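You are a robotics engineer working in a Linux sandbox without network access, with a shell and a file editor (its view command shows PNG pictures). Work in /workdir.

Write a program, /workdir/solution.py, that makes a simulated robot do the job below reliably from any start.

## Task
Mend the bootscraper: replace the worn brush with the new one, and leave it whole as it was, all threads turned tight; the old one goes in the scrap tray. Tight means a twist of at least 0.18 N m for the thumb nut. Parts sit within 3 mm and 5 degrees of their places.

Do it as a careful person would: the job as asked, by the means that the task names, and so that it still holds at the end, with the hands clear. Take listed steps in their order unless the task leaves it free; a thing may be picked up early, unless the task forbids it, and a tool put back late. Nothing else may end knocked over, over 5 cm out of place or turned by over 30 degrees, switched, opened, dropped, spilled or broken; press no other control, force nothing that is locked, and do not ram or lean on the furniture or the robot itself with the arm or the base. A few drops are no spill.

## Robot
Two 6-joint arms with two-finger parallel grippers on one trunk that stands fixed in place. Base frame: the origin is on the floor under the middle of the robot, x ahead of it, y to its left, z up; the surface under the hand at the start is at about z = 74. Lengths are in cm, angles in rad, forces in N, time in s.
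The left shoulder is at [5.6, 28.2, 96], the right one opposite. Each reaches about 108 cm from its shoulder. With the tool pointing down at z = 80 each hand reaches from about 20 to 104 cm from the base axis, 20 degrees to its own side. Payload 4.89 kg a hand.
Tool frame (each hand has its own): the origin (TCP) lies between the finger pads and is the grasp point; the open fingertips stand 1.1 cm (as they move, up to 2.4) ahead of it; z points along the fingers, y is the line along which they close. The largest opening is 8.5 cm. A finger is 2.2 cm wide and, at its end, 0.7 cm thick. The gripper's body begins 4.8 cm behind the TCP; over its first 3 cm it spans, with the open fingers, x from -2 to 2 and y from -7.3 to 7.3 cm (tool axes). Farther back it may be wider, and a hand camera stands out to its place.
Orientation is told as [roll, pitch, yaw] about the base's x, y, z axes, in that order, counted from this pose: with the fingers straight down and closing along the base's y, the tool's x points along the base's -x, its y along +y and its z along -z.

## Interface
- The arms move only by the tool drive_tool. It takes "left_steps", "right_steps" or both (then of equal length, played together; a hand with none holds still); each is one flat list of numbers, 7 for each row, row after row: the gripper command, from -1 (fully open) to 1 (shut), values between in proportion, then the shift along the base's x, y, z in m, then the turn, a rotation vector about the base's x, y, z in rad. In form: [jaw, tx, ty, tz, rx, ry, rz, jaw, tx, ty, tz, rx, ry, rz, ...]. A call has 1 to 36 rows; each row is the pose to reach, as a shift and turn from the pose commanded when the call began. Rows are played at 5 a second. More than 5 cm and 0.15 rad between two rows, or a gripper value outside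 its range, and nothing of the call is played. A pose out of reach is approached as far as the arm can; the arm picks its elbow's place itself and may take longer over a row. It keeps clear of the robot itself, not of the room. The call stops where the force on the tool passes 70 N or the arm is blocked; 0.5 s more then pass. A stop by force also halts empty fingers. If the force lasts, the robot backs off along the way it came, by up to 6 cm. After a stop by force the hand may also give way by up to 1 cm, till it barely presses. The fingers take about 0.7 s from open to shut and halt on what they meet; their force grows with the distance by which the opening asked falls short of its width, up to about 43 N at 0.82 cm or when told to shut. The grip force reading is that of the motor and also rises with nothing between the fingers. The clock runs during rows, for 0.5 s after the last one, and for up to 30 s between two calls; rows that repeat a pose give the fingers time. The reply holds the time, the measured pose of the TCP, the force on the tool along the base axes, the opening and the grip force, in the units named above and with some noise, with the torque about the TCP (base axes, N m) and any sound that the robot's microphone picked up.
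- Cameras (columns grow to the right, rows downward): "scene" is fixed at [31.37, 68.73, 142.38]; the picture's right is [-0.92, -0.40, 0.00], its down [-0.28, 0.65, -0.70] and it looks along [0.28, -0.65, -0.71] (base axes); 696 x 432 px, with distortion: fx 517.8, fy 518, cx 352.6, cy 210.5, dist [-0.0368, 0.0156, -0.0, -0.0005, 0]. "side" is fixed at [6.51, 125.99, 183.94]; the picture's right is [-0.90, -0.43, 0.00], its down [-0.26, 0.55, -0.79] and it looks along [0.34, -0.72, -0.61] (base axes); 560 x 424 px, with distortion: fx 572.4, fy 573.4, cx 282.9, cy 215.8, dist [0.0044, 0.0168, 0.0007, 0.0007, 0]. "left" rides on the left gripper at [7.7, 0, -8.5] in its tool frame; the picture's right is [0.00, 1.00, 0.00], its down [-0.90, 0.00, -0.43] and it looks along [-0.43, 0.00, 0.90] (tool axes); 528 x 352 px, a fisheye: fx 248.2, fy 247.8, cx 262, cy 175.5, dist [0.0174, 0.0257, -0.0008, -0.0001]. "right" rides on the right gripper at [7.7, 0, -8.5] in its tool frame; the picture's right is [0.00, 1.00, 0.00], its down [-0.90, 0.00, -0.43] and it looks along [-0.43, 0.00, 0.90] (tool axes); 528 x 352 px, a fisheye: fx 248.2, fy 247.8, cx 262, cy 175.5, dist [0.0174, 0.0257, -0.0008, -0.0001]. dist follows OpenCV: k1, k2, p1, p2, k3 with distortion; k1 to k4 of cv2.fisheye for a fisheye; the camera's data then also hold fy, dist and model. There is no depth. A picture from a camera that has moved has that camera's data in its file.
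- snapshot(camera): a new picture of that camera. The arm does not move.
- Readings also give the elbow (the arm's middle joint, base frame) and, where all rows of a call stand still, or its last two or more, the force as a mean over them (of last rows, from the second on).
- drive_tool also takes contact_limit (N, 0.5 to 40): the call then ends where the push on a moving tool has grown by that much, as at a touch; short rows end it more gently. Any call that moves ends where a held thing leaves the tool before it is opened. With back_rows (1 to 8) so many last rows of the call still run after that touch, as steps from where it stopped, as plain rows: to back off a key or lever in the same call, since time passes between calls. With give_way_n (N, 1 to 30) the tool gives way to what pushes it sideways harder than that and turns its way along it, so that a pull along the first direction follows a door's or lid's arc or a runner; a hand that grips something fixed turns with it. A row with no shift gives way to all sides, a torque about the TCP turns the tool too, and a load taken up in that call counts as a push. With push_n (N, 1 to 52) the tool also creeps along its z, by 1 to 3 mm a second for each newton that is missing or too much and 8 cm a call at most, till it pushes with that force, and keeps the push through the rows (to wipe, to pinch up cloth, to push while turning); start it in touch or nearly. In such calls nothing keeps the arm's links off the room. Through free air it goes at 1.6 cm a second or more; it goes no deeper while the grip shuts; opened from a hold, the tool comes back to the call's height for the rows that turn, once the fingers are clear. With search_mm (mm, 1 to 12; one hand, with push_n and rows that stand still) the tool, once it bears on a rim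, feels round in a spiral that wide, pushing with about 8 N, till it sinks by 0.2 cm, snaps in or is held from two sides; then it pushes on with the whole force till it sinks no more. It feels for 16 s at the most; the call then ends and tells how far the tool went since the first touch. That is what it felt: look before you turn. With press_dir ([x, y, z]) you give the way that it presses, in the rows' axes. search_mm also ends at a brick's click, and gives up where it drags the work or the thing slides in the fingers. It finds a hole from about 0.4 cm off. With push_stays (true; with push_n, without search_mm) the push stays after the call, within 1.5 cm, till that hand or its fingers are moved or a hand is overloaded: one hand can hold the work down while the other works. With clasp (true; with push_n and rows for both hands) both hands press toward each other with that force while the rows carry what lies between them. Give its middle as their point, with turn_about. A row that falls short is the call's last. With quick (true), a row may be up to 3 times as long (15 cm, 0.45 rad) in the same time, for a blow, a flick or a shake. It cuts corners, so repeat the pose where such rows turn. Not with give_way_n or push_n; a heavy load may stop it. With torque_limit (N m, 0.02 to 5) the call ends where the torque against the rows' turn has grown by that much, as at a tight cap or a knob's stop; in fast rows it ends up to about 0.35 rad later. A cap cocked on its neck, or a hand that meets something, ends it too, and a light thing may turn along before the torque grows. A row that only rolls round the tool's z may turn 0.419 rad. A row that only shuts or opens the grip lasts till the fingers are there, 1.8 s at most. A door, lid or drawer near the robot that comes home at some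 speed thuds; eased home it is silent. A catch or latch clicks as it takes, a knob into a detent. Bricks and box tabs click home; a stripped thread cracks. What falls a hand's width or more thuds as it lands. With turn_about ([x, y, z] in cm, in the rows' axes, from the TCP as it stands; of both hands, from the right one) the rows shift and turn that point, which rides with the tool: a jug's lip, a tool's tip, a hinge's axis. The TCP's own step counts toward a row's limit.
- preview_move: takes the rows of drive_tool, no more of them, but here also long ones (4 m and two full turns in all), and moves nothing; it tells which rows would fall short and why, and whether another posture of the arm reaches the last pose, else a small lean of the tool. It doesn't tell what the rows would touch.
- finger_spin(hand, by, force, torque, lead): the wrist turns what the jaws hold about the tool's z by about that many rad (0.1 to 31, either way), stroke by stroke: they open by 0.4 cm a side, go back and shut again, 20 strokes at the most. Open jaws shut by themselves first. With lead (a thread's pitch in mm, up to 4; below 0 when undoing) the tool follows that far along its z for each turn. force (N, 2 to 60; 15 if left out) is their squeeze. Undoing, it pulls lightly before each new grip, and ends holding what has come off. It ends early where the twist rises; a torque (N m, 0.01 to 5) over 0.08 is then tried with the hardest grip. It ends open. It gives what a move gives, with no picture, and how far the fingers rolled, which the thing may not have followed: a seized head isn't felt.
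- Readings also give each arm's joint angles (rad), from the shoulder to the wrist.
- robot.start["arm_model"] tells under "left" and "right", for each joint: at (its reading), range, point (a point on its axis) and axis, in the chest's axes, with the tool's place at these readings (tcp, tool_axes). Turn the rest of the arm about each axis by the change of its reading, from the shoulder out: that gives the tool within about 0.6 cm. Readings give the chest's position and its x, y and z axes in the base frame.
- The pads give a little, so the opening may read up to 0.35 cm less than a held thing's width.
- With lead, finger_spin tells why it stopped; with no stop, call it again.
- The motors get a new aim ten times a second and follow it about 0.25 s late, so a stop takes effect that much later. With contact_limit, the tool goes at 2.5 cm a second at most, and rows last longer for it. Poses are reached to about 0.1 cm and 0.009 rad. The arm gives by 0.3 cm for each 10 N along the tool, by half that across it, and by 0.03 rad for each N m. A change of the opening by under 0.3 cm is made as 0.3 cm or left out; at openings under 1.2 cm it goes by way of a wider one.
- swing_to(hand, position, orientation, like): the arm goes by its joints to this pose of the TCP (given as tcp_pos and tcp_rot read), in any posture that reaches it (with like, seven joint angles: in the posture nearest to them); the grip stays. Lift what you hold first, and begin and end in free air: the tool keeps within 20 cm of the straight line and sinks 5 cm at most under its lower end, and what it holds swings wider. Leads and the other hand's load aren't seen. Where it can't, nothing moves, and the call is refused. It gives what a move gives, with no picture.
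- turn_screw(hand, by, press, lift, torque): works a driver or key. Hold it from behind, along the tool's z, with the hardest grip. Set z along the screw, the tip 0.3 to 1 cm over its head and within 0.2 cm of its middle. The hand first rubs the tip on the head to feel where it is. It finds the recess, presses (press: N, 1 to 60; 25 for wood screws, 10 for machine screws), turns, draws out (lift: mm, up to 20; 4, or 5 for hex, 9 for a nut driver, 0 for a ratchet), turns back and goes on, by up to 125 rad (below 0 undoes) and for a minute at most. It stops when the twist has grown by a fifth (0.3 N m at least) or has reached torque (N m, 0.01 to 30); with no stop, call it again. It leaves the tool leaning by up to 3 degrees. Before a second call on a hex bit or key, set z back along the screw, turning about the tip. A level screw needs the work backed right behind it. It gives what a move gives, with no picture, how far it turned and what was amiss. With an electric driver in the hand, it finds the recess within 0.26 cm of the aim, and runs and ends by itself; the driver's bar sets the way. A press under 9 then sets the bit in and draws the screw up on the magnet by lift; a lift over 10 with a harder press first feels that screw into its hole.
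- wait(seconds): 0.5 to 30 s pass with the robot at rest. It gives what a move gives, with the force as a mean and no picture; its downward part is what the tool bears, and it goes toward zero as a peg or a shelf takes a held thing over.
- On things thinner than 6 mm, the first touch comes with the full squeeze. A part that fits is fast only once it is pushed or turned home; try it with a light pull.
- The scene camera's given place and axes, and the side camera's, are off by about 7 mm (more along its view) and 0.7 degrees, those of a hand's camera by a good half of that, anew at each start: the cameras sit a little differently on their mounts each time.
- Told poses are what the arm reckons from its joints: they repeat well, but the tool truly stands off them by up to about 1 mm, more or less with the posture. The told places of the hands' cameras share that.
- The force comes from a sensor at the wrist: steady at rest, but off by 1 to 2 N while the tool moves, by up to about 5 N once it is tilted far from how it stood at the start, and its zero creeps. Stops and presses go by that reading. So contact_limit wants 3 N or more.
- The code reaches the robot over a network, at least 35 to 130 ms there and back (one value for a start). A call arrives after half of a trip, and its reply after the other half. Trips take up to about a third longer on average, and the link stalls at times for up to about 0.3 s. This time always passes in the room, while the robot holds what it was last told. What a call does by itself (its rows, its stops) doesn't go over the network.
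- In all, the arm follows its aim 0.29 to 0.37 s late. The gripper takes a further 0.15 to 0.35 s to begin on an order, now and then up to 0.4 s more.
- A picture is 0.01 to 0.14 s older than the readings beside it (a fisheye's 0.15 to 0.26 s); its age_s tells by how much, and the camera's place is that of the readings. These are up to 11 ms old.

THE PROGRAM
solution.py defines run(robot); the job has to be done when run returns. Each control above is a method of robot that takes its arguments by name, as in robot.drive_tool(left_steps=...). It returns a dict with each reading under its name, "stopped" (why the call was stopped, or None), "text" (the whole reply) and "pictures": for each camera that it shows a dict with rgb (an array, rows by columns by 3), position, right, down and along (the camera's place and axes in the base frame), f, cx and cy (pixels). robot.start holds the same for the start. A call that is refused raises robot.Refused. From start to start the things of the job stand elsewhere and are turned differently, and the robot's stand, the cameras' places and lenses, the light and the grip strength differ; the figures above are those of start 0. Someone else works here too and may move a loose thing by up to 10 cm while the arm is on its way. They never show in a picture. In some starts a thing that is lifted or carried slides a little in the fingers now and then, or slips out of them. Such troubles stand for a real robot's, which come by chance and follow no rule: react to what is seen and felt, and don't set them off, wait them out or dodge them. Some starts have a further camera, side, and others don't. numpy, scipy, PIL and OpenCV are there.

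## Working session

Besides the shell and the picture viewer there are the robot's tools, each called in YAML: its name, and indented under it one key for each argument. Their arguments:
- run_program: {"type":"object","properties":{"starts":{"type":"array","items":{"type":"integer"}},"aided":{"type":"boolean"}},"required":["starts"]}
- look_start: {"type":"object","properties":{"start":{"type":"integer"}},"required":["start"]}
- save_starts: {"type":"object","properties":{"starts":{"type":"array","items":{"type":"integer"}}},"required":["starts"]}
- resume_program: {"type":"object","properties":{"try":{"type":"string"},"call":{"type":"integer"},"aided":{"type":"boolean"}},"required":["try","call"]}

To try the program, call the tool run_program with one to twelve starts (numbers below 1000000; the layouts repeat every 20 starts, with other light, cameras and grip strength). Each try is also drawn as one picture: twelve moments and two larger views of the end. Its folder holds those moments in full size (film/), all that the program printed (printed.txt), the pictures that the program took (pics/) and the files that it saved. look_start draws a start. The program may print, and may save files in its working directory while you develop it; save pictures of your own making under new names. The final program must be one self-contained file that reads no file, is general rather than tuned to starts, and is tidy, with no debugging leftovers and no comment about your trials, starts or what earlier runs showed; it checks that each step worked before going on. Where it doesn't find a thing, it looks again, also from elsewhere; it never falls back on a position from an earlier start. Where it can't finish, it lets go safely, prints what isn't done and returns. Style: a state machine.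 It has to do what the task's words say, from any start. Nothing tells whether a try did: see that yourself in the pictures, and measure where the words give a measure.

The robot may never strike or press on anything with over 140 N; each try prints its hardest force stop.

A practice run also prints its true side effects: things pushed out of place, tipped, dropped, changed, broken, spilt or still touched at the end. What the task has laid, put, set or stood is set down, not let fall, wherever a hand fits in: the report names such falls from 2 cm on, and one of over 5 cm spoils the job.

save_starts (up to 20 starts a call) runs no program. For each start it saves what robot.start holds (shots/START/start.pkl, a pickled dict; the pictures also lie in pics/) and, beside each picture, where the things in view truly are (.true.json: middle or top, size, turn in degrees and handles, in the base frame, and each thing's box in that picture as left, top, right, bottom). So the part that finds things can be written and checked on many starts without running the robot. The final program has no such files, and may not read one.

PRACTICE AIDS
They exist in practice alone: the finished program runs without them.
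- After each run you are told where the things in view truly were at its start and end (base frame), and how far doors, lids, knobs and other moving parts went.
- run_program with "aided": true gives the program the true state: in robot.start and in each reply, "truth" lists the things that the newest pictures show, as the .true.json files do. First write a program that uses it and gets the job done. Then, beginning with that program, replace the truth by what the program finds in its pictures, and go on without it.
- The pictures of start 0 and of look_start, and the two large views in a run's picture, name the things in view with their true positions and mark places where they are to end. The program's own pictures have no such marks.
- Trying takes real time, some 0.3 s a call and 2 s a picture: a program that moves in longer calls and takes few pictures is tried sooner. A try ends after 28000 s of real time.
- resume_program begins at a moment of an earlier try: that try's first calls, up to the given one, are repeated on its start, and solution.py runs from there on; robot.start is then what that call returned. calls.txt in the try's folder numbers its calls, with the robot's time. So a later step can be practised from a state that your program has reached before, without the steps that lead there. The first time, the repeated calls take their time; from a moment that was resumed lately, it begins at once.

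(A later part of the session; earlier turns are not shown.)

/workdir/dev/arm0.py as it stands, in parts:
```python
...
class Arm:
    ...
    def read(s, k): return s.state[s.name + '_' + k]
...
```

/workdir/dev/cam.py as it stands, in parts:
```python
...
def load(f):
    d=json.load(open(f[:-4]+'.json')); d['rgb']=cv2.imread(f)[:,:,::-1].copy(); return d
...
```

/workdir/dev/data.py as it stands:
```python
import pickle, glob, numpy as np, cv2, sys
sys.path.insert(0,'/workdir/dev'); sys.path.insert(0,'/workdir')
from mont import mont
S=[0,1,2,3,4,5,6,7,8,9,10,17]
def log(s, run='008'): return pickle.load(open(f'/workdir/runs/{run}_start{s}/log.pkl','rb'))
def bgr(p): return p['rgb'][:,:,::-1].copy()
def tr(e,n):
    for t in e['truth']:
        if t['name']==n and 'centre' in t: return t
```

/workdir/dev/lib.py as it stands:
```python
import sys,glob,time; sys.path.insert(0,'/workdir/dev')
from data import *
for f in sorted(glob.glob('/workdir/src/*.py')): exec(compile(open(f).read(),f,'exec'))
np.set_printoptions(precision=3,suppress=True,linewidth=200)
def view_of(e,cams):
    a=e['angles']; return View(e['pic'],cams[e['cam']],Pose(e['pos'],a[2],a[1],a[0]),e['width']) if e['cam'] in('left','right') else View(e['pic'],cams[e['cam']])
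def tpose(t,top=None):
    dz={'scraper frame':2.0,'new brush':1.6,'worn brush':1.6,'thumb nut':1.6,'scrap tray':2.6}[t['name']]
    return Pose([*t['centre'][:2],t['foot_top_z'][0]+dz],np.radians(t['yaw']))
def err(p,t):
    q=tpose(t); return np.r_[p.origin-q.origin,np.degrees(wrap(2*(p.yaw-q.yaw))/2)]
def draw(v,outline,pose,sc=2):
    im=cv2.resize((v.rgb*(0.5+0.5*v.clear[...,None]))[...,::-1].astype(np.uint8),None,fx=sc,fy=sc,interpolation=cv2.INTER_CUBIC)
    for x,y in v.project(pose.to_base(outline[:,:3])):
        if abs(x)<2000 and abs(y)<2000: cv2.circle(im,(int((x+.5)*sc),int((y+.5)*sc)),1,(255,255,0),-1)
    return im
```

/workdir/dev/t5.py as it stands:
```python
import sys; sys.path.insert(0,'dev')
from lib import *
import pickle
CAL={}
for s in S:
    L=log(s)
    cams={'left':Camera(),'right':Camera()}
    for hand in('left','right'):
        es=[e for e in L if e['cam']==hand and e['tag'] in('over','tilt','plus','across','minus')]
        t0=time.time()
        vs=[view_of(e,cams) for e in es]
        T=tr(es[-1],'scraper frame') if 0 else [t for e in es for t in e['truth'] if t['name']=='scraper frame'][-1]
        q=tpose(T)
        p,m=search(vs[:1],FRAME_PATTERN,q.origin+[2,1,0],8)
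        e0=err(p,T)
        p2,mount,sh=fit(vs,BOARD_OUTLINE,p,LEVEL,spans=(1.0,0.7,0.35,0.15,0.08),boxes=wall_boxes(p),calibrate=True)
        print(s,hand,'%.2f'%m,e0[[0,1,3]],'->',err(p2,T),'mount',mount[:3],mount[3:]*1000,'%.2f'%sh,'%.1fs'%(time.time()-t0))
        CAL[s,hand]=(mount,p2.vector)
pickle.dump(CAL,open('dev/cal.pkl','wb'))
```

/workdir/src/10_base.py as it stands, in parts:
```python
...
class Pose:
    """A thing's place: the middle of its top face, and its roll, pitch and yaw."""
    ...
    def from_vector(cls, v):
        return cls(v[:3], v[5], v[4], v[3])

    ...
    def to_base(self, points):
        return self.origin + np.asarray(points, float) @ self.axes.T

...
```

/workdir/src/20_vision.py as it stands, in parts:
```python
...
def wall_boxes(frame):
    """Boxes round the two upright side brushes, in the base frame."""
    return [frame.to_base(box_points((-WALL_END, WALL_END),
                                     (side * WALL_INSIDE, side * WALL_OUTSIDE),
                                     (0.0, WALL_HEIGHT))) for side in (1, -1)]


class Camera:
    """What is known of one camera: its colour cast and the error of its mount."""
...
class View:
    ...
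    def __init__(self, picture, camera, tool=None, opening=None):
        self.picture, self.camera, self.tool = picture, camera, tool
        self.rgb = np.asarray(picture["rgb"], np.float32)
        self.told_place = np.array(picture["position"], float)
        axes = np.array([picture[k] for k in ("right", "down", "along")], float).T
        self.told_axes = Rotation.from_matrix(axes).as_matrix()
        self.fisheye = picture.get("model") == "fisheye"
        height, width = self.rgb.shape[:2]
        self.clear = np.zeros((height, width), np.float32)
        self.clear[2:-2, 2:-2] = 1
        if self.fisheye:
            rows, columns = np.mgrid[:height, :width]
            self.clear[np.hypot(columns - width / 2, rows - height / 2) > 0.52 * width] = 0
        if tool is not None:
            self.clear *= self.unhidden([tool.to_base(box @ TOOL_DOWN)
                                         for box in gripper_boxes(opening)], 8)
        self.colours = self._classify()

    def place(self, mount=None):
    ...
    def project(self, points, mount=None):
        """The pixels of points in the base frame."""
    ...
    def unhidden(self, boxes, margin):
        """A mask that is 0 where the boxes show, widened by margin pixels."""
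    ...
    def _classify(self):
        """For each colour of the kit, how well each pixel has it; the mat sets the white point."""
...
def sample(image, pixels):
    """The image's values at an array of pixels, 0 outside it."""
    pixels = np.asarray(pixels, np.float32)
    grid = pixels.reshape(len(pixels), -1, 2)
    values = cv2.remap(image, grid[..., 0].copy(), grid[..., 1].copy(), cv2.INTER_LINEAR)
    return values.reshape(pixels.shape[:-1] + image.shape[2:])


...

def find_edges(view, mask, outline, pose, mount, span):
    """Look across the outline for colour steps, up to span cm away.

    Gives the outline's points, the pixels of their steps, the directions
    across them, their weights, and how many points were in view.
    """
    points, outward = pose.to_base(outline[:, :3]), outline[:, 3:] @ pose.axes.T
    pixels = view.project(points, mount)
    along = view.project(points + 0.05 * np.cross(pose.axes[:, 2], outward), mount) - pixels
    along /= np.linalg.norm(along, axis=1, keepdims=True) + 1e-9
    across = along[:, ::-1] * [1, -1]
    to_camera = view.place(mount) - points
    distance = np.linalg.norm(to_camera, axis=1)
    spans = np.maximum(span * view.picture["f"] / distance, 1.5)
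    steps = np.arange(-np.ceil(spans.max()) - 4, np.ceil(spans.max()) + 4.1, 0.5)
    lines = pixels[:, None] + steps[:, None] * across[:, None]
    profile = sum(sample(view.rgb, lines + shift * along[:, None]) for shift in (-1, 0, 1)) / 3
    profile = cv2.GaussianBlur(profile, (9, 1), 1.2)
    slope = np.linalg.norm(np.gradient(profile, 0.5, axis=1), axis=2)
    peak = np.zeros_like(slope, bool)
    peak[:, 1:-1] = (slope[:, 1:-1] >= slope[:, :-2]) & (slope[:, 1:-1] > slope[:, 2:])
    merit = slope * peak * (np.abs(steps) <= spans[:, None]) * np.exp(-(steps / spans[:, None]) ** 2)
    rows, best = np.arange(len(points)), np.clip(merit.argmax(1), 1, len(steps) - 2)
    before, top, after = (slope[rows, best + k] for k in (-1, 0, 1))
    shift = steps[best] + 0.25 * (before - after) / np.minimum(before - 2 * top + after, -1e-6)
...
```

```bash
cd /workdir && cat > dev/t6.py <<'EOF'
import sys; sys.path.insert(0,'dev')
from lib import *
import pickle
CAL=pickle.load(open('dev/cal.pkl','rb'))
s=int(sys.argv[1]); hand=sys.argv[2]
L=log(s); cams={'left':Camera(),'right':Camera()}
es=[e for e in L if e['cam']==hand and e['tag'] in('over','tilt','plus','across','minus')]
print([t for t in es[0]['truth']][:2])
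cams[hand].mount=CAL[s,hand][0]; p=Pose.from_vector(CAL[s,hand][1])
ims=[draw(view_of(e,cams),BOARD_OUTLINE,p,sc=2) for e in es]
ims.append(ims[0]*0)
cv2.imwrite('v/a.png',np.vstack([np.hstack(ims[i:i+2]) for i in (0,2,4)]))
EOF
python3 dev/t6.py 10 left
```

```text
[{'name': 'scraper frame', 'centre': [63.8, -7.1, 79.8], 'size': [30.0, 18.0, 10.5], 'yaw': -85.0, 'tilt': 0, 'foot_top_z': [74.6, 85.1]}, {'name': 'new brush', 'centre': [65.4, -36.5, 76.6], 'size': [26.0, 4.0, 4.0], 'yaw': -174.0, 'tilt': 0, 'foot_top_z': [74.6, 78.6]}]
```

View /workdir/v/a.png

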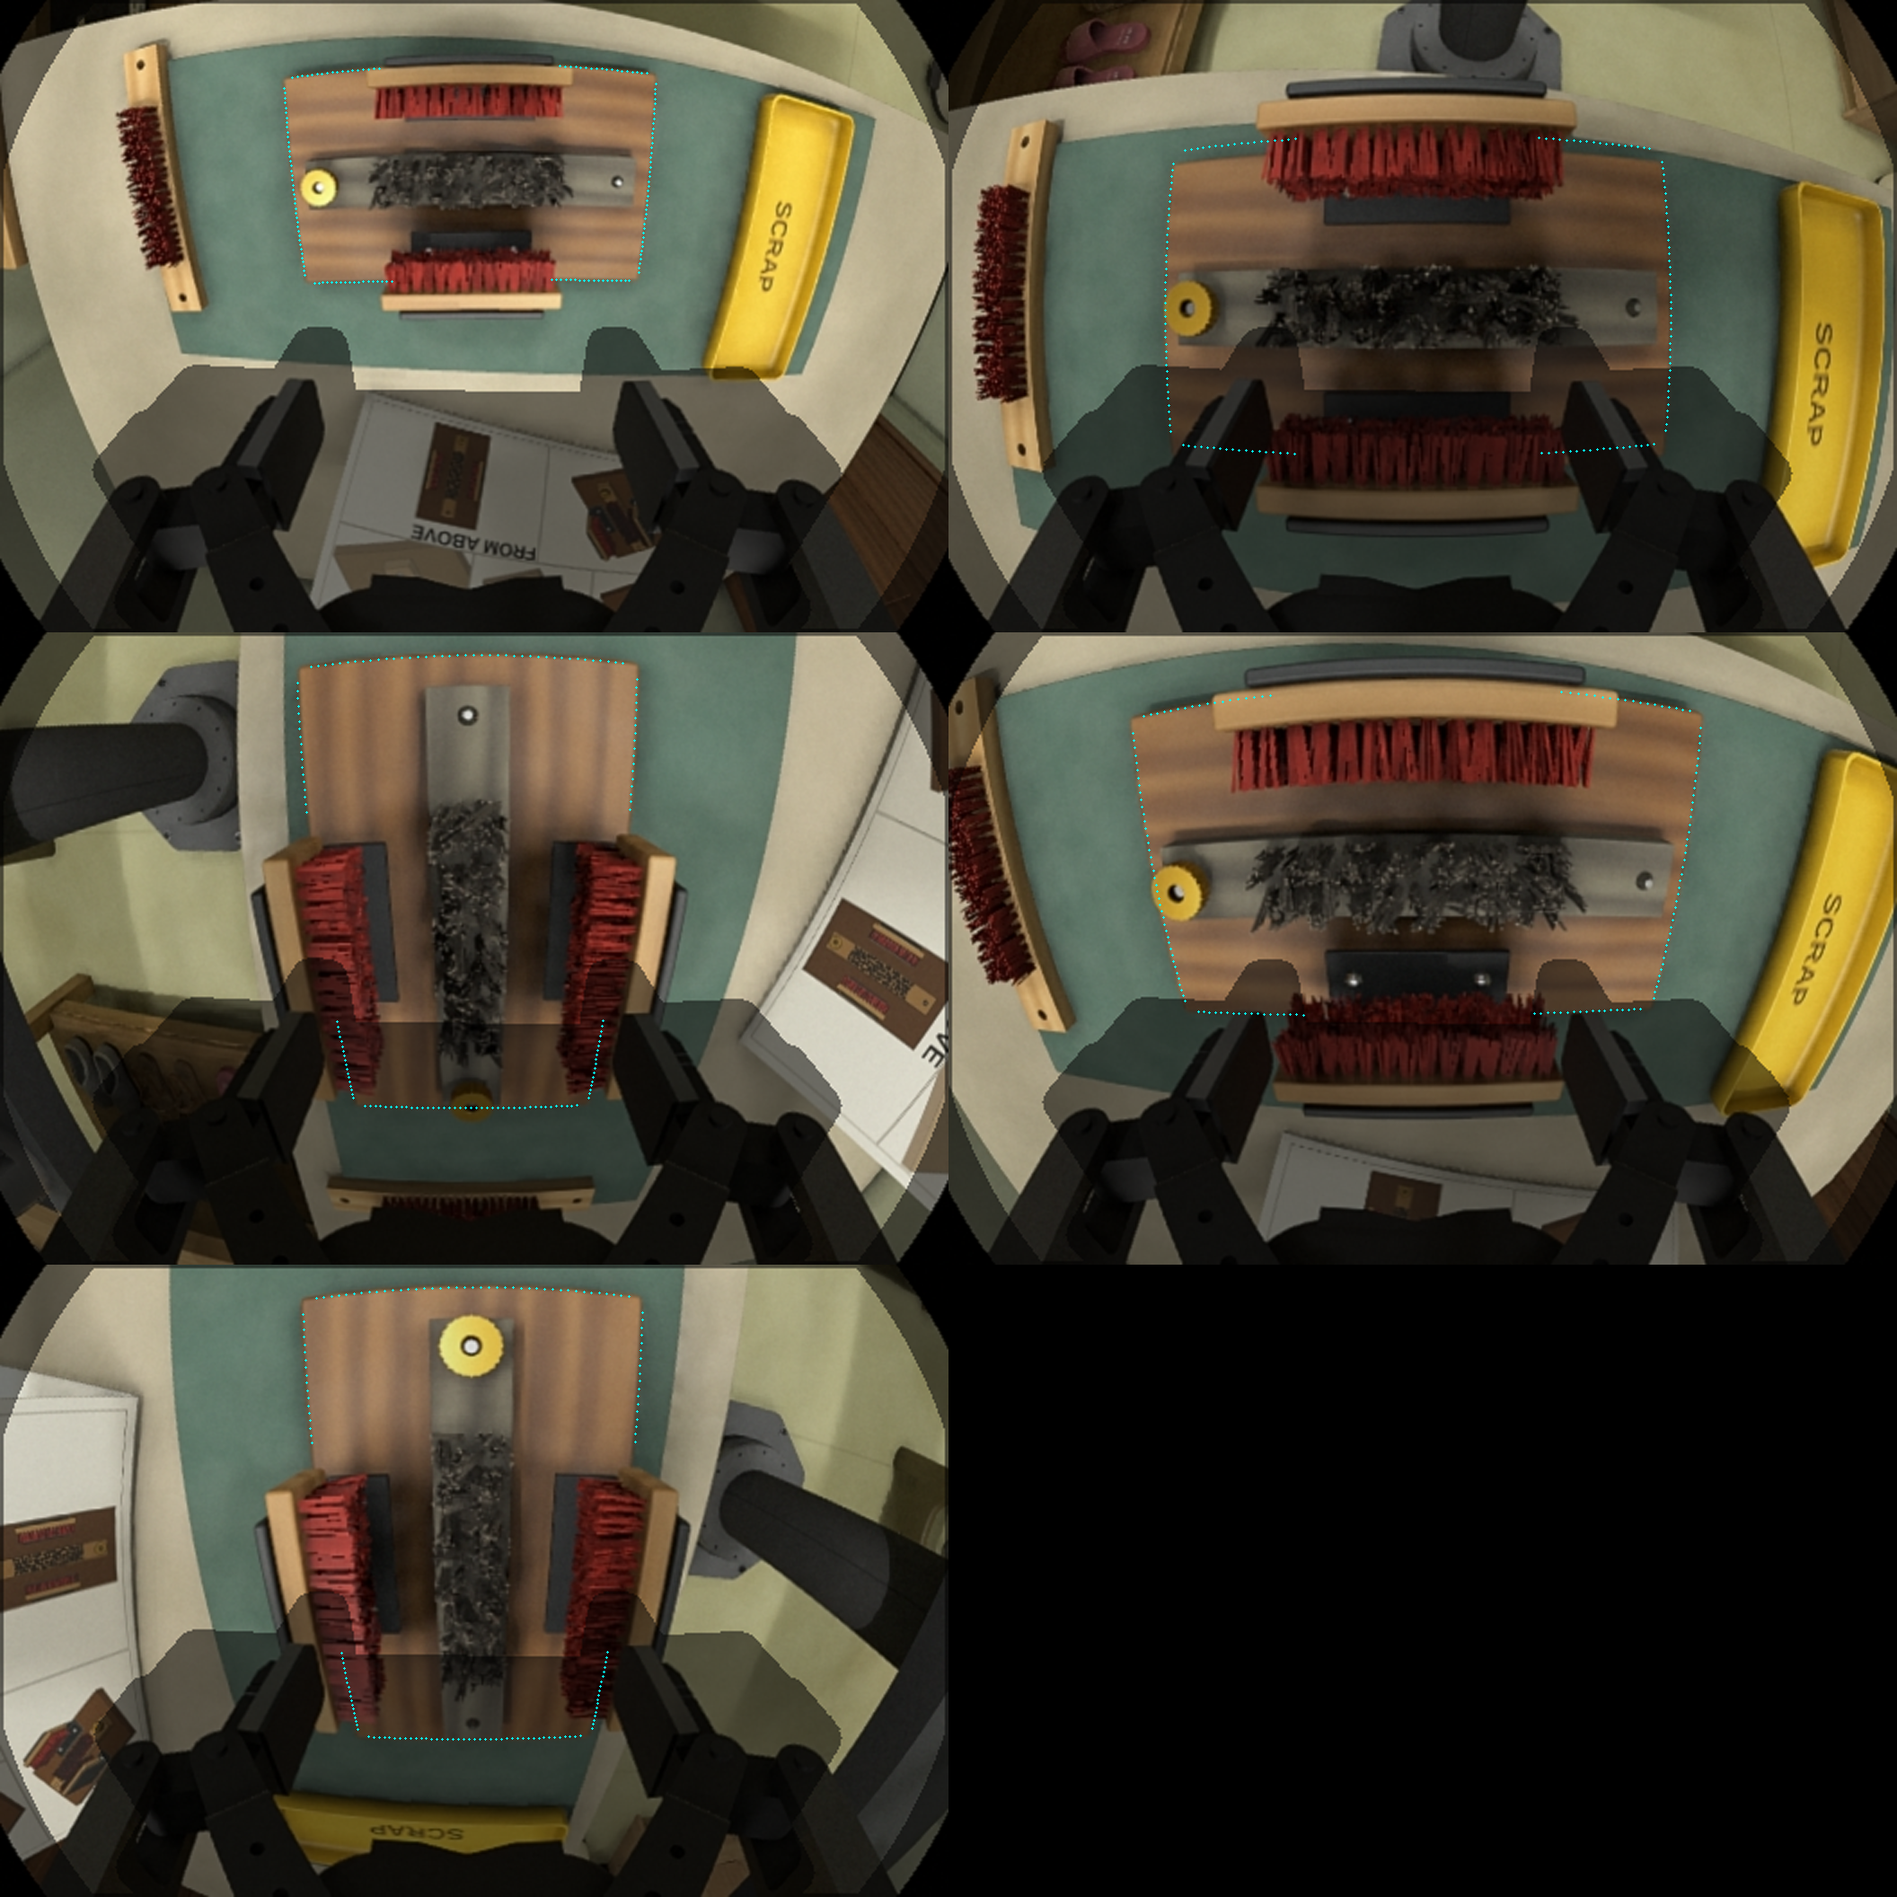

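```bash
cd /workdir && python3 - <<'EOF'
s=open('src/20_vision.py').read()
s=s.replace('''        self.colours = self._classify()
''','''        logs = np.log(self.rgb + 8)
        # Mostly hue and little brightness, so that shadows make weak edges.
        self.hues = logs @ np.float32([[200, 0, 15], [-200, 120, 15], [0, -120, 15]])
        self.colours = self._classify()
''')
s=s.replace('''def find_edges(view, mask, outline, pose, mount, span):''','''def find_edges(view, mask, outline, pose, mount, span):''')
s=s.replace('''    profile = sum(sample(view.rgb, lines''','''    image = view.hues if span > FINE_SPAN else view.rgb
    profile = sum(sample(image, lines''')
s=s.replace('''def find_edges(''','''FINE_SPAN = 0.1


def find_edges(''')
open('src/20_vision.py','w').write(s)
EOF
python3 dev/t5.py; sed -i 's/^FINE_SPAN = 0.1/FINE_SPAN = 0.0/' src/20_vision.py;  python3 dev/t5.py
```

```text
0 left 0.99 [ 0.  -0.2 -1. ] -> [-0.043 -0.024 -0.285 -0.377] mount [ 0.083 -0.088 -0.596] [-4.674  0.107 10.731] 0.93 0.3s
0 right 0.99 [-0.4  0.2 -1. ] -> [-0.06   0.059 -0.202 -0.193] mount [-0.324  0.15   0.339] [-1.355  3.191 -1.449] 0.89 0.3s
1 left 0.98 [ 0.  -0.2  0. ] -> [-0.026  0.019 -0.39   0.286] mount [-0.173  0.261 -0.7  ] [ 4.919 15.001  3.587] 0.90 0.2s
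1 right 0.99 [ 0.  -0.2  0. ] -> [-0.001  0.064 -0.083  0.182] mount [-0.465  0.08  -0.462] [ 5.806 11.808 -1.772] 0.86 0.2s
2 left 0.99 [-0.4 -0.2  0. ] -> [-0.018 -0.08  -0.183 -0.006] mount [0.144 0.075 0.252] [2.473 0.17  2.92 ] 0.88 0.2s
2 right 0.99 [ 0.  -0.2  0. ] -> [-0.127 -0.145 -0.179 -0.164] mount [-0.218  0.004 -0.044] [10.651  4.386  3.297] 0.88 0.2s
3 left 0.99 [ 0.  -0.2 -1. ] -> [-0.02   0.041 -0.17   0.28 ] mount [ 0.176  0.107 -0.794] [3.028 1.819 3.032] 0.90 0.2s
3 right 0.99 [ 0.  -0.2  2. ] -> [ 0.022  0.101 -0.155  0.8  ] mount [-0.284  0.022 -0.215] [-5.047  8.608  1.429] 0.89 0.2s
4 left 0.99 [ 0.4 -0.2  0. ] -> [ 0.076 -0.022 -0.269  0.217] mount [ 0.204 -0.125 -0.178] [ 5.107  1.013 -5.765] 0.88 0.2s
4 right 0.98 [-0.  -0.6  0. ] -> [ 0.086 -0.11  -0.179  0.232] mount [ 0.115  0.299 -0.068] [1.726 3.387 1.517] 0.87 0.3s
5 left 0.99 [-0.4  0.2  1. ] -> [ 0.026 -0.132 -0.824  1.134] mount [-0.333 -0.098 -0.118] [-5.456 10.732 -6.779] 0.91 0.3s
5 right 0.99 [ 0.  -0.2  1. ] -> [-0.003 -0.156 -0.626  0.413] mount [ 0.06   0.133 -0.118] [ 3.674 -0.037 -0.647] 0.90 0.2s
6 left 0.99 [ 0.  -0.2  0. ] -> [-0.008  0.063 -0.044  0.292] mount [ 0.062 -0.13   0.231] [-1.429 -1.667 -0.72 ] 0.84 0.2s
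6 right 0.97 [ 0.4 -0.2  0. ] -> [ 0.027 -0.066 -0.137  0.275] mount [-0.12  -0.119 -1.033] [ 4.367  3.09  -0.553] 0.88 0.2s
7 left 0.99 [-0.4 -0.2 -1. ] -> [-0.02   0.066 -0.31  -0.598] mount [ 0.086  0.118 -0.342] [-0.904  2.413 -0.255] 0.88 0.2s
7 right 0.94 [ 0. -1.  2.] -> [ 0.044  0.018 -0.208 -0.376] mount [ 0.721  0.287 -0.657] [8.743 2.852 3.25 ] 0.88 0.2s
8 left 0.99 [ 0.  -0.2  0. ] -> [-0.013 -0.037 -0.146 -0.05 ] mount [-0.119 -0.197  0.216] [-1.38   5.22   4.072] 0.86 0.2s
8 right 0.98 [ 0.  -0.2  0. ] -> [-0.121  0.012 -0.218 -0.029] mount [ 0.347 -0.254 -0.041] [-3.615 -1.212 -5.875] 0.86 0.2s
9 left 0.98 [ 0.  -0.2  2. ] -> [-0.051  0.049 -0.081  0.565] mount [-0.279 -0.188 -0.529] [-1.879 13.189 -1.486] 0.87 0.2s
9 right 0.94 [ 0.  -0.2  2. ] -> [-0.131  0.048 -0.298  0.251] mount [-0.248  0.092 -0.671] [ 3.323 11.205 -1.99 ] 0.85 0.3s
10 left 0.99 [-0.4 -0.2  1. ] -> [-0.077  0.029 -0.126  0.355] mount [ 0.176  0.303 -0.439] [ 0.899 -1.804  0.024] 0.78 0.2s
10 right 0.98 [-0.4 -0.2  1. ] -> [ 0.032  0.04  -0.192  0.294] mount [0.327 0.056 1.076] [-0.677 -6.026  0.977] 0.82 0.3s
17 left 0.99 [ 0.4 -0.2  1. ] -> [-0.016 -0.054 -0.222 -0.167] mount [ 0.136 -0.312 -0.111] [-0.626  4.393  1.022] 0.88 0.2s
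17 right 0.99 [ 0.  -0.6  1. ] -> [-0.049 -0.006 -0.009  0.106] mount [0.315 0.079 0.126] [-5.389  2.227 -1.629] 0.88 0.3s
0 left 0.99 [ 0.  -0.2 -1. ] -> [-0.037 -0.019 -0.237 -0.31 ] mount [ 0.037 -0.109 -0.45 ] [-6.671  2.073  9.3  ] 0.99 0.2s
0 right 0.99 [-0.4  0.2 -1. ] -> [-0.026  0.07  -0.103 -0.282] mount [-0.282  0.141  0.409] [-3.753  2.667 -0.587] 0.98 0.2s
1 left 0.98 [ 0.  -0.2  0. ] -> [-0.013  0.021 -0.285  0.422] mount [-0.23   0.161 -0.579] [ 0.196 17.121  0.949] 0.99 0.2s
1 right 0.99 [ 0.  -0.2  0. ] -> [-0.022  0.078 -0.041  0.026] mount [-0.511  0.046 -0.319] [ 3.887 12.836  0.87 ] 0.99 0.2s
2 left 0.99 [-0.4 -0.2  0. ] -> [-0.016 -0.082 -0.123  0.083] mount [0.088 0.012 0.386] [-0.546  2.288  1.401] 0.98 0.2s
2 right 0.99 [ 0.  -0.2  0. ] -> [-0.12  -0.141 -0.149 -0.355] mount [-0.169 -0.05   0.116] [8.186 2.832 5.48 ] 0.99 0.2s
3 left 0.99 [ 0.  -0.2 -1. ] -> [ 0.014  0.046 -0.097  0.221] mount [ 0.19   0.089 -0.698] [0.793 1.67  3.284] 0.99 0.2s
3 right 0.99 [ 0.  -0.2  2. ] -> [ 0.026  0.058 -0.017  0.668] mount [-0.227 -0.004 -0.205] [-6.436  5.335  3.255] 0.97 0.2s
4 left 0.99 [ 0.4 -0.2  0. ] -> [ 0.051 -0.076 -0.156  0.287] mount [ 0.12  -0.166 -0.11 ] [ 3.363  2.484 -6.292] 0.99 0.2s
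4 right 0.98 [-0.  -0.6  0. ] -> [ 0.121 -0.097 -0.044  0.182] mount [ 0.14   0.295 -0.002] [-0.421  2.985  2.661] 0.97 0.2s
5 left 0.99 [-0.4  0.2  1. ] -> [ 0.025 -0.144 -0.701  1.026] mount [-0.141 -0.094  0.012] [-7.353  3.725 -8.203] 0.96 0.2s
5 right 0.99 [ 0.  -0.2  1. ] -> [ 0.008 -0.154 -0.39   0.501] mount [-0.006  0.14  -0.055] [ 1.572  1.846 -0.704] 0.99 0.2s
6 left 0.99 [ 0.  -0.2  0. ] -> [-0.032 -0.002 -0.057  0.332] mount [-0.032 -0.219  0.38 ] [-3.498  0.3   -0.796] 0.99 0.2s
6 right 0.97 [ 0.4 -0.2  0. ] -> [ 0.083 -0.051 -0.02   0.177] mount [-0.085 -0.088 -0.966] [2.466 2.789 1.097] 1.00 0.2s
7 left 0.99 [-0.4 -0.2 -1. ] -> [ 0.021  0.06  -0.199 -0.487] mount [ 0.056  0.126 -0.265] [-3.236  4.229 -2.033] 0.98 0.2s
7 right 0.94 [ 0. -1.  2.] -> [ 0.07   0.017 -0.144 -0.357] mount [ 0.742  0.244 -0.53 ] [5.802 2.394 3.186] 0.98 0.2s
8 left 0.99 [ 0.  -0.2  0. ] -> [ 0.038 -0.037 -0.102 -0.109] mount [-0.061 -0.155  0.345] [-1.449  3.943  3.75 ] 0.95 0.2s
8 right 0.98 [ 0.  -0.2  0. ] -> [-0.086  0.015 -0.132 -0.164] mount [ 0.421 -0.237  0.063] [-5.277 -2.995 -4.425] 0.99 0.2s
9 left 0.98 [ 0.  -0.2  2. ] -> [-0.062  0.052  0.07   0.448] mount [-0.34  -0.199 -0.445] [-4.181 14.345  0.371] 0.97 0.2s
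9 right 0.94 [ 0.  -0.2  2. ] -> [-0.096  0.059 -0.19   0.342] mount [-0.183  0.087 -0.563] [ 1.34  10.14  -3.853] 0.99 0.2s
10 left 0.99 [-0.4 -0.2  1. ] -> [-0.078 -0.03  -0.037  0.363] mount [ 0.151  0.296 -0.381] [-0.256 -2.183 -2.238] 0.98 0.2s
10 right 0.98 [-0.4 -0.2  1. ] -> [ 0.013 -0.014 -0.092  0.277] mount [0.267 0.079 1.136] [-0.016 -5.465  1.592] 0.97 0.2s
17 left 0.99 [ 0.4 -0.2  1. ] -> [-0.009 -0.032 -0.125 -0.125] mount [ 0.167 -0.332 -0.001] [-2.907  4.061 -0.56 ] 0.99 0.2s
17 right 0.99 [ 0.  -0.6  1. ] -> [-0.03   0.018  0.279  0.09 ] mount [0.399 0.122 0.102] [-7.408  0.293 -3.618] 0.99 0.3s
```

```bash
cd /workdir && python3 dev/t6.py 5 left && python3 -c "
import cv2
im=cv2.imread('v/a.png'); cv2.imwrite('v/a.png',cv2.resize(im,None,fx=.7,fy=.7,interpolation=cv2.INTER_AREA))"
```

```text
[{'name': 'scraper frame', 'centre': [82.6, -6.3, 79.8], 'size': [30.0, 18.0, 10.5], 'yaw': -85.0, 'tilt': 0, 'foot_top_z': [74.6, 85.1]}, {'name': 'new brush', 'centre': [74.5, -31.1, 76.6], 'size': [26.0, 4.0, 4.0], 'yaw': -6.0, 'tilt': 0, 'foot_top_z': [74.6, 78.6]}]
```

View /workdir/v/a.png

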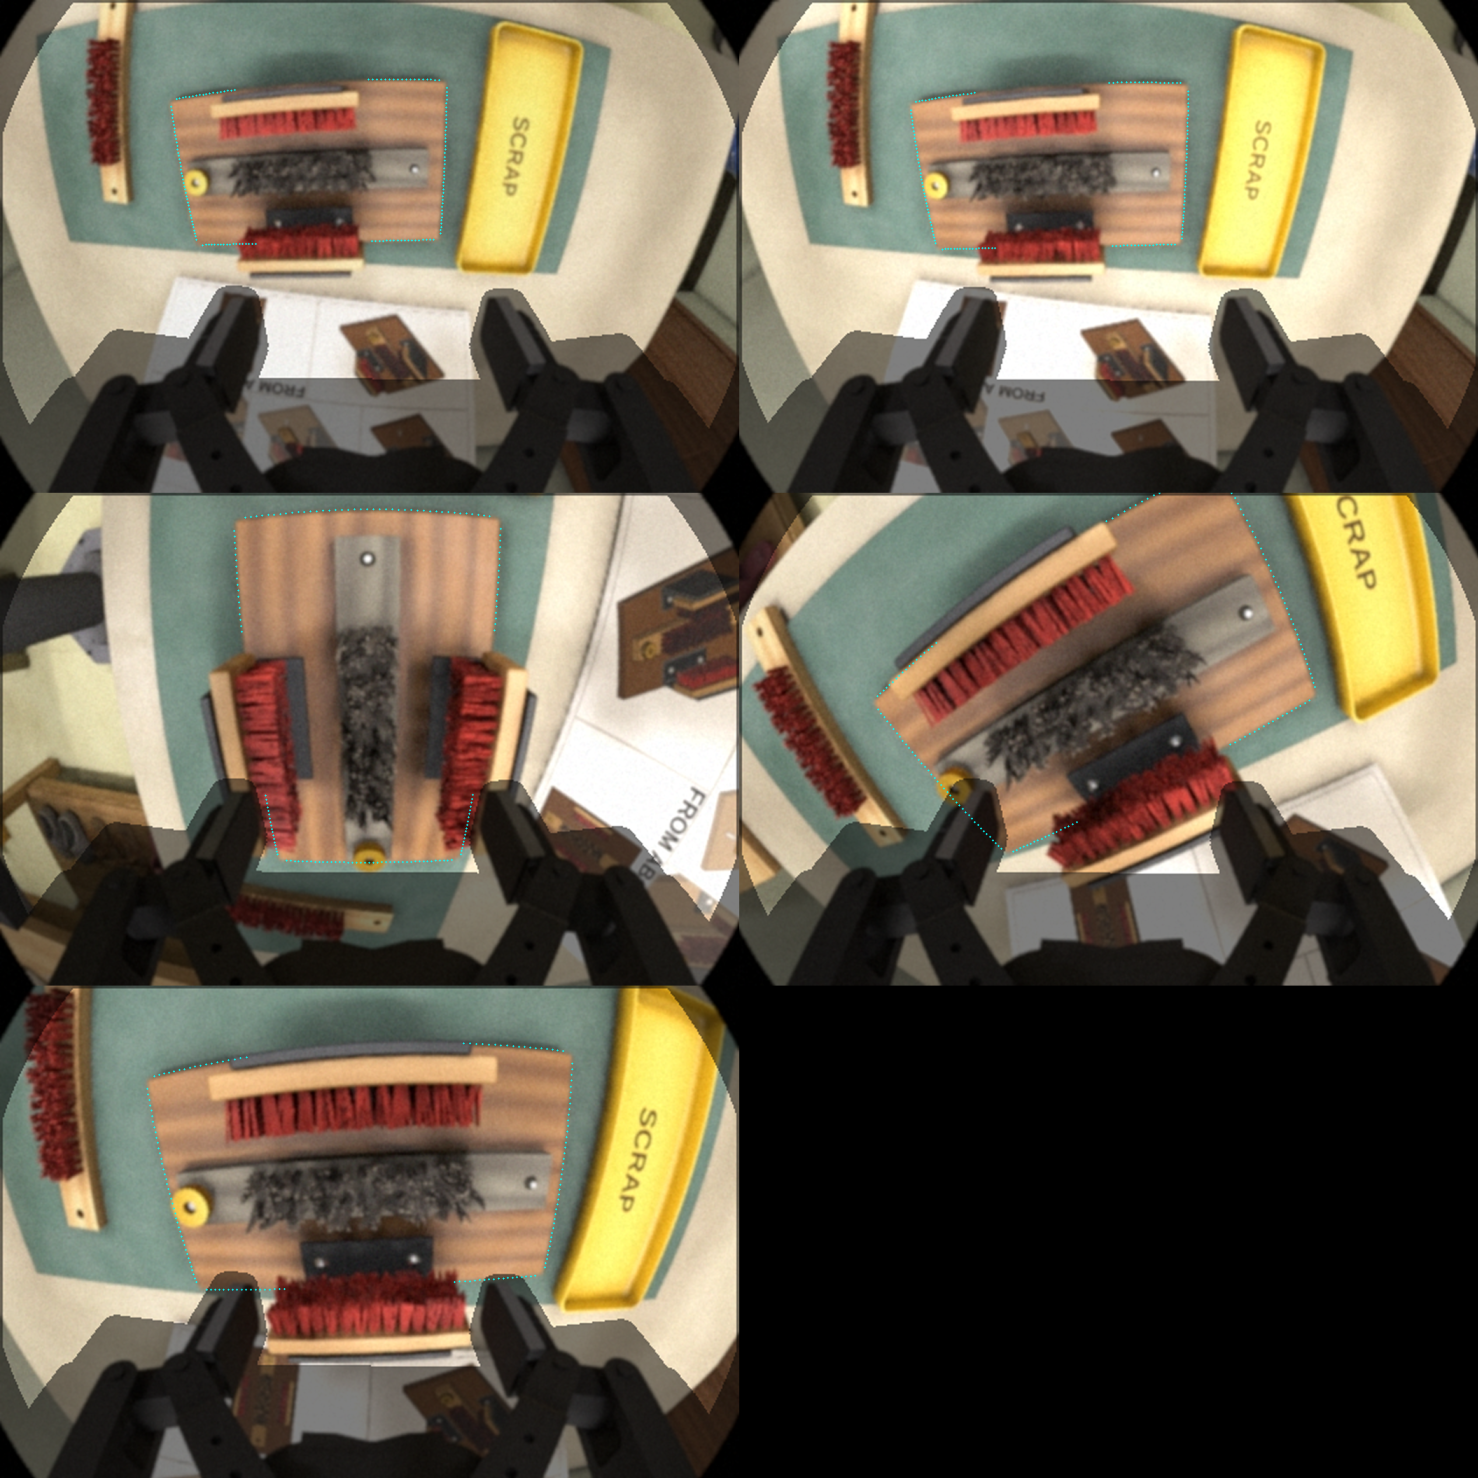

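```bash
cd /workdir && python3 - <<'EOF'
import pickle, numpy as np
np.set_printoptions(precision=2,suppress=True)
for s in (0,5):
    d=pickle.load(open(f'shots/{s}/start.pkl','rb'))
    print([k for k in d], d['chest position'])
    for h in ('left','right'):
        m=d['arm_model'][h]
        for k,v in m.items(): print(h,k,np.array(v).tolist() if k!='axis' else np.round(v,2).tolist())
        print(d[h+'_tcp_pos'])
import collections
print({s:(pickle.load(open(f'shots/{s}/start.pkl','rb'))['chest position'],pickle.load(open(f'shots/{s}/start.pkl','rb'))['arm_model']['left']['point'][0]) for s in range(20)})
EOF
grep -n -i "short" runs/008_start5/printed.txt | head; cat runs/008_start5/calls.txt | head -20
```

```text
['stopped', 'text', 'clock', 'left_tcp_pos', 'left_tcp_rot', 'left_force', 'left_moment', 'left_gripper_width', 'left_finger_force', 'left_joint angles', 'left_elbow', 'right_tcp_pos', 'right_tcp_rot', 'right_force', 'right_moment', 'right_gripper_width', 'right_finger_force', 'right_joint angles', 'right_elbow', 'chest position', 'chest axes', 'pictures', 'arm_model'] [-0.0, 0.0, 96.01]
left at [0.03037, 0.30177, 0.00017, 1.42733, 1.72927, 1.57045, 0.02985]
left range [[-2.96706, 2.96706], [-1.65806, 1.95477], [0.0, 0.0], [0.03491, 2.86234], [-1.15192, 4.76475], [-2.96706, 2.96706], [-3.05433, 3.05433]]
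left point [[6.0, 42.0, 0.0], [5.58, 28.21, 0.0], [5.58, 28.21, 0.0], [18.61, 40.92, 40.58], [57.3, 39.74, 34.4], [56.91, 27.05, 34.4], [66.91, 26.74, 24.4]]
left axis [[0.0, 0.0, -1.0], [0.03, 1.0, 0.0], [0.0, 0.0, 0.0], [0.03, 1.0, 0.0], [-0.03, -1.0, 0.0], [1.0, -0.03, 0.0], [-0.0, 0.0, 1.0]]
left slides [False, False, False, False, False, False, False]
left tcp [66.91, 26.74, 10.19]
left tool_axes [[-1.0, 0.0004, -0.0001], [0.0004, 1.0, -0.0004], [0.0001, -0.0004, -1.0]]
[66.91, 26.74, 106.19]
right at [0.06824, 0.19809, 0.0, 1.63345, 1.83137, 1.57062, 0.06842]
right range [[-2.96706, 2.96706], [-1.65806, 1.95477], [0.0, 0.0], [0.03491, 2.86234], [-1.15192, 4.76475], [-2.96706, 2.96706], [-3.05433, 3.05433]]
right point [[6.0, -42.0, 0.0], [5.06, -28.23, 0.0], [5.06, -28.23, 0.0], [14.3, -40.73, 41.67], [52.08, -38.14, 31.56], [51.22, -25.47, 31.56], [61.19, -24.79, 21.55]]
right axis [[0.0, 0.0, 1.0], [-0.07, 1.0, 0.0], [0.0, 0.0, 0.0], [-0.07, 1.0, 0.0], [0.07, -1.0, 0.0], [-1.0, -0.07, 0.0], [-0.0, 0.0, -1.0]]
right slides [False, False, False, False, False, False, False]
right tcp [61.18, -24.79, 7.35]
right tool_axes [[-1.0, 0.0001, 0.0004], [0.0001, 1.0, 0.0002], [-0.0004, 0.0002, -1.0]]
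[61.21, -24.8, 103.36]
['stopped', 'text', 'clock', 'left_tcp_pos', 'left_tcp_rot', 'left_force', 'left_moment', 'left_gripper_width', 'left_finger_force', 'left_joint angles', 'left_elbow', 'right_tcp_pos', 'right_tcp_rot', 'right_force', 'right_moment', 'right_gripper_width', 'right_finger_force', 'right_joint angles', 'right_elbow', 'chest position', 'chest axes', 'pictures', 'arm_model'] [-0.01, -0.01, 96.01]
left at [0.06702, 0.35203, 0.00017, 1.47306, 1.82439, 1.57045, 0.0672]
left range [[-2.96706, 2.96706], [-1.65806, 1.95477], [0.0, 0.0], [0.03491, 2.86234], [-1.15192, 4.76475], [-2.96706, 2.96706], [-3.05433, 3.05433]]
left point [[6.0, 42.0, 0.0], [5.08, 28.23, 0.0], [5.08, 28.23, 0.0], [20.57, 40.32, 39.89], [58.43, 37.78, 30.03], [57.58, 25.11, 30.03], [67.55, 24.44, 20.02]]
left axis [[0.0, 0.0, -1.0], [0.07, 1.0, 0.0], [0.0, 0.0, 0.0], [0.07, 1.0, 0.0], [-0.07, -1.0, 0.0], [1.0, -0.07, -0.0], [0.0, 0.0, 1.0]]
left slides [False, False, False, False, False, False, False]
left tcp [67.54, 24.43, 5.82]
left tool_axes [[-1.0, -0.0003, 0.0007], [-0.0003, 1.0, -0.0004], [-0.0007, -0.0004, -1.0]]
[67.54, 24.42, 101.82]
right at [-0.01431, -0.06056, 0.0, 1.77343, 1.71426, 1.57097, -0.01431]
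right range [[-2.96706, 2.96706], [-1.65806, 1.95477], [0.0, 0.0], [0.03491, 2.86234], [-1.15192, 4.76475], [-2.96706, 2.96706], [-3.05433, 3.05433]]
right point [[6.0, -42.0, 0.0], [6.2, -28.2, 0.0], [6.2, -28.2, 0.0], [3.44, -41.26, 42.42], [42.24, -41.82, 36.87], [42.42, -29.12, 36.87], [52.43, -29.26, 26.89]]
right axis [[0.0, 0.0, 1.0], [0.01, 1.0, 0.0], [0.0, 0.0, 0.0], [0.01, 1.0, 0.0], [-0.01, -1.0, 0.0], [-1.0, 0.01, -0.0], [0.0, -0.0, -1.0]]
right slides [False, False, False, False, False, False, False]
right tcp [52.45, -29.27, 12.68]
right tool_axes [[-1.0, 0.0, -0.0015], [0.0, 1.0, -0.0001], [0.0015, -0.0001, -1.0]]
[52.44, -29.27, 108.68]
{0: ([-0.0, 0.0, 96.01], [6.0, 42.0, 0.0]), 1: ([-0.01, 0.01, 96.0], [6.0, 42.0, 0.0]), 2: ([-0.02, -0.0, 95.99], [6.0, 42.0, 0.0]), 3: ([0.01, 0.01, 96.0], [6.0, 42.0, 0.0]), 4: ([0.01, 0.01, 95.97], [6.0, 42.0, 0.0]), 5: ([-0.01, -0.01, 96.01], [6.0, 42.0, 0.0]), 6: ([-0.0, 0.02, 96.01], [6.0, 42.0, 0.0]), 7: ([0.01, 0.01, 96.0], [6.0, 42.0, 0.0]), 8: ([0.0, 0.01, 95.98], [6.0, 42.0, 0.0]), 9: ([-0.01, -0.01, 95.98], [6.0, 42.0, 0.0]), 10: ([0.0, 0.0, 96.0], [6.0, 42.0, 0.0]), 11: ([0.01, 0.0, 96.0], [6.0, 42.0, 0.0]), 12: ([0.01, 0.0, 96.0], [6.0, 42.0, 0.0]), 13: ([0.0, -0.01, 95.99], [6.0, 42.0, 0.0]), 14: ([-0.02, -0.01, 96.02], [6.0, 42.0, 0.0]), 15: ([0.01, 0.01, 96.01], [6.0, 42.0, 0.0]), 16: ([-0.0, -0.0, 96.01], [6.0, 42.0, 0.0]), 17: ([-0.0, -0.01, 96.0], [6.0, 42.0, 0.0]), 18: ([0.0, -0.01, 96.0], [6.0, 42.0, 0.0]), 19: ([0.0, 0.01, 96.0], [6.0, 42.0, 0.0])}
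1 1.6 s drive_tool
2 2.8 s drive_tool
3 5.2 s drive_tool
4 5.3 s snapshot
5 6.3 s drive_tool
6 6.4 s snapshot
7 9.8 s drive_tool
8 9.9 s snapshot
9 12.5 s drive_tool
10 12.7 s snapshot
11 14.4 s drive_tool
12 14.6 s snapshot
13 18.0 s drive_tool
14 19.6 s drive_tool
15 21.1 s drive_tool
16 21.3 s snapshot
17 22.9 s drive_tool
18 24.6 s drive_tool
19 24.8 s snapshot
20 28.0 s drive_tool
```

```bash
cd /workdir && cat > dev/t7.py <<'EOF'
import sys; sys.path.insert(0,'dev')
from lib import *
import pickle
CAL=pickle.load(open('dev/cal.pkl','rb'))
for s in S:
    if s==5: continue
    L=log(s); cams={'left':Camera(),'right':Camera()}
    for hand in('right',):
        es=[e for e in L if e['cam']==hand and e['tag'] in('over','tilt','plus','across','minus')]
        cams[hand].mount=CAL[s,hand][0]; p=Pose.from_vector(CAL[s,hand][1])
        vs=[view_of(e,cams) for e in es]
        out=[]
        for kind in ('rgb','hues','lin'):
            for v in vs:
                if kind=='rgb': v.h0=v.hues; v.hues=v.rgb
                elif kind=='hues': v.hues=v.h0
                else: v.hues=v.rgb@np.float32([[1.5,0,.1],[-1.5,.9,.1],[0,-.9,.1]])
            E=[find_edges(v,v.clear*v.unhidden(wall_boxes(p),3),BOARD_OUTLINE,p,None,0.15) for v in vs]
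            def res(x):
                q=Pose([x[0],x[1],76.6],x[2]); r=[]
                for v,(pts,pix,ac,w,_) in zip(vs,E):
                    P=v.project(q.to_base(pts),x[3:9]); cen=v.project(q.to_base(pts*0.98),x[3:9])
                    sg=np.sign(np.sum((P-cen)*ac,1))
                    r.append((np.sum((pix-P)*ac,1)*sg-x[9])[w>0.5])
                return np.concatenate(r)
            r=least_squares(res,np.r_[p.origin[:2],p.yaw,cams[hand].mount,0],loss='cauchy',f_scale=0.4)
            out.append('%s bias %5.2f mad %.2f z %5.2f yaw %.2f |'%(kind,r.x[9],np.median(np.abs(r.fun))*1.48,r.x[5],np.degrees(r.x[2])))
        print(s,hand,*out)
EOF
python3 dev/t7.py
```

```text
0 right rgb bias -1.08 mad 0.27 z  0.40 yaw 81.90 | hues bias  0.12 mad 0.23 z  0.28 yaw 81.74 | lin bias -0.39 mad 0.20 z  0.32 yaw 81.79 |
1 right rgb bias -0.96 mad 0.41 z -0.32 yaw 75.14 | hues bias  0.02 mad 0.23 z -0.36 yaw 75.07 | lin bias -0.34 mad 0.27 z -0.33 yaw 75.09 |
2 right rgb bias -1.12 mad 0.30 z  0.05 yaw 86.85 | hues bias  0.26 mad 0.18 z -0.08 yaw 86.64 | lin bias -0.28 mad 0.20 z -0.02 yaw 86.74 |
3 right rgb bias -0.89 mad 0.36 z -0.14 yaw 97.88 | hues bias  0.47 mad 0.29 z -0.31 yaw 97.77 | lin bias  0.01 mad 0.28 z -0.27 yaw 97.83 |
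4 right rgb bias -0.92 mad 0.27 z -0.01 yaw 99.20 | hues bias  0.26 mad 0.14 z -0.10 yaw 99.19 | lin bias -0.24 mad 0.11 z -0.06 yaw 99.22 |
6 right rgb bias -0.95 mad 0.34 z -0.95 yaw 99.23 | hues bias  0.12 mad 0.18 z -1.03 yaw 99.16 | lin bias -0.24 mad 0.15 z -1.00 yaw 99.17 |
7 right rgb bias -1.04 mad 0.31 z -0.61 yaw 87.63 | hues bias  0.42 mad 0.21 z -0.77 yaw 87.63 | lin bias -0.23 mad 0.17 z -0.69 yaw 87.71 |
8 right rgb bias -1.16 mad 0.27 z  0.01 yaw 89.91 | hues bias  0.23 mad 0.24 z -0.12 yaw 89.85 | lin bias -0.26 mad 0.19 z -0.08 yaw 89.90 |
9 right rgb bias -1.05 mad 0.24 z -0.70 yaw 88.36 | hues bias  0.15 mad 0.25 z -0.78 yaw 88.39 | lin bias -0.39 mad 0.19 z -0.76 yaw 88.35 |
10 right rgb bias -1.20 mad 0.29 z  1.13 yaw 95.27 | hues bias  0.16 mad 0.21 z  1.00 yaw 95.27 | lin bias -0.34 mad 0.17 z  1.05 yaw 95.32 |
17 right rgb bias -0.84 mad 0.22 z  0.30 yaw 140.00 | hues bias  0.38 mad 0.16 z  0.23 yaw 140.33 | lin bias -0.15 mad 0.12 z  0.28 yaw 140.47 |
```

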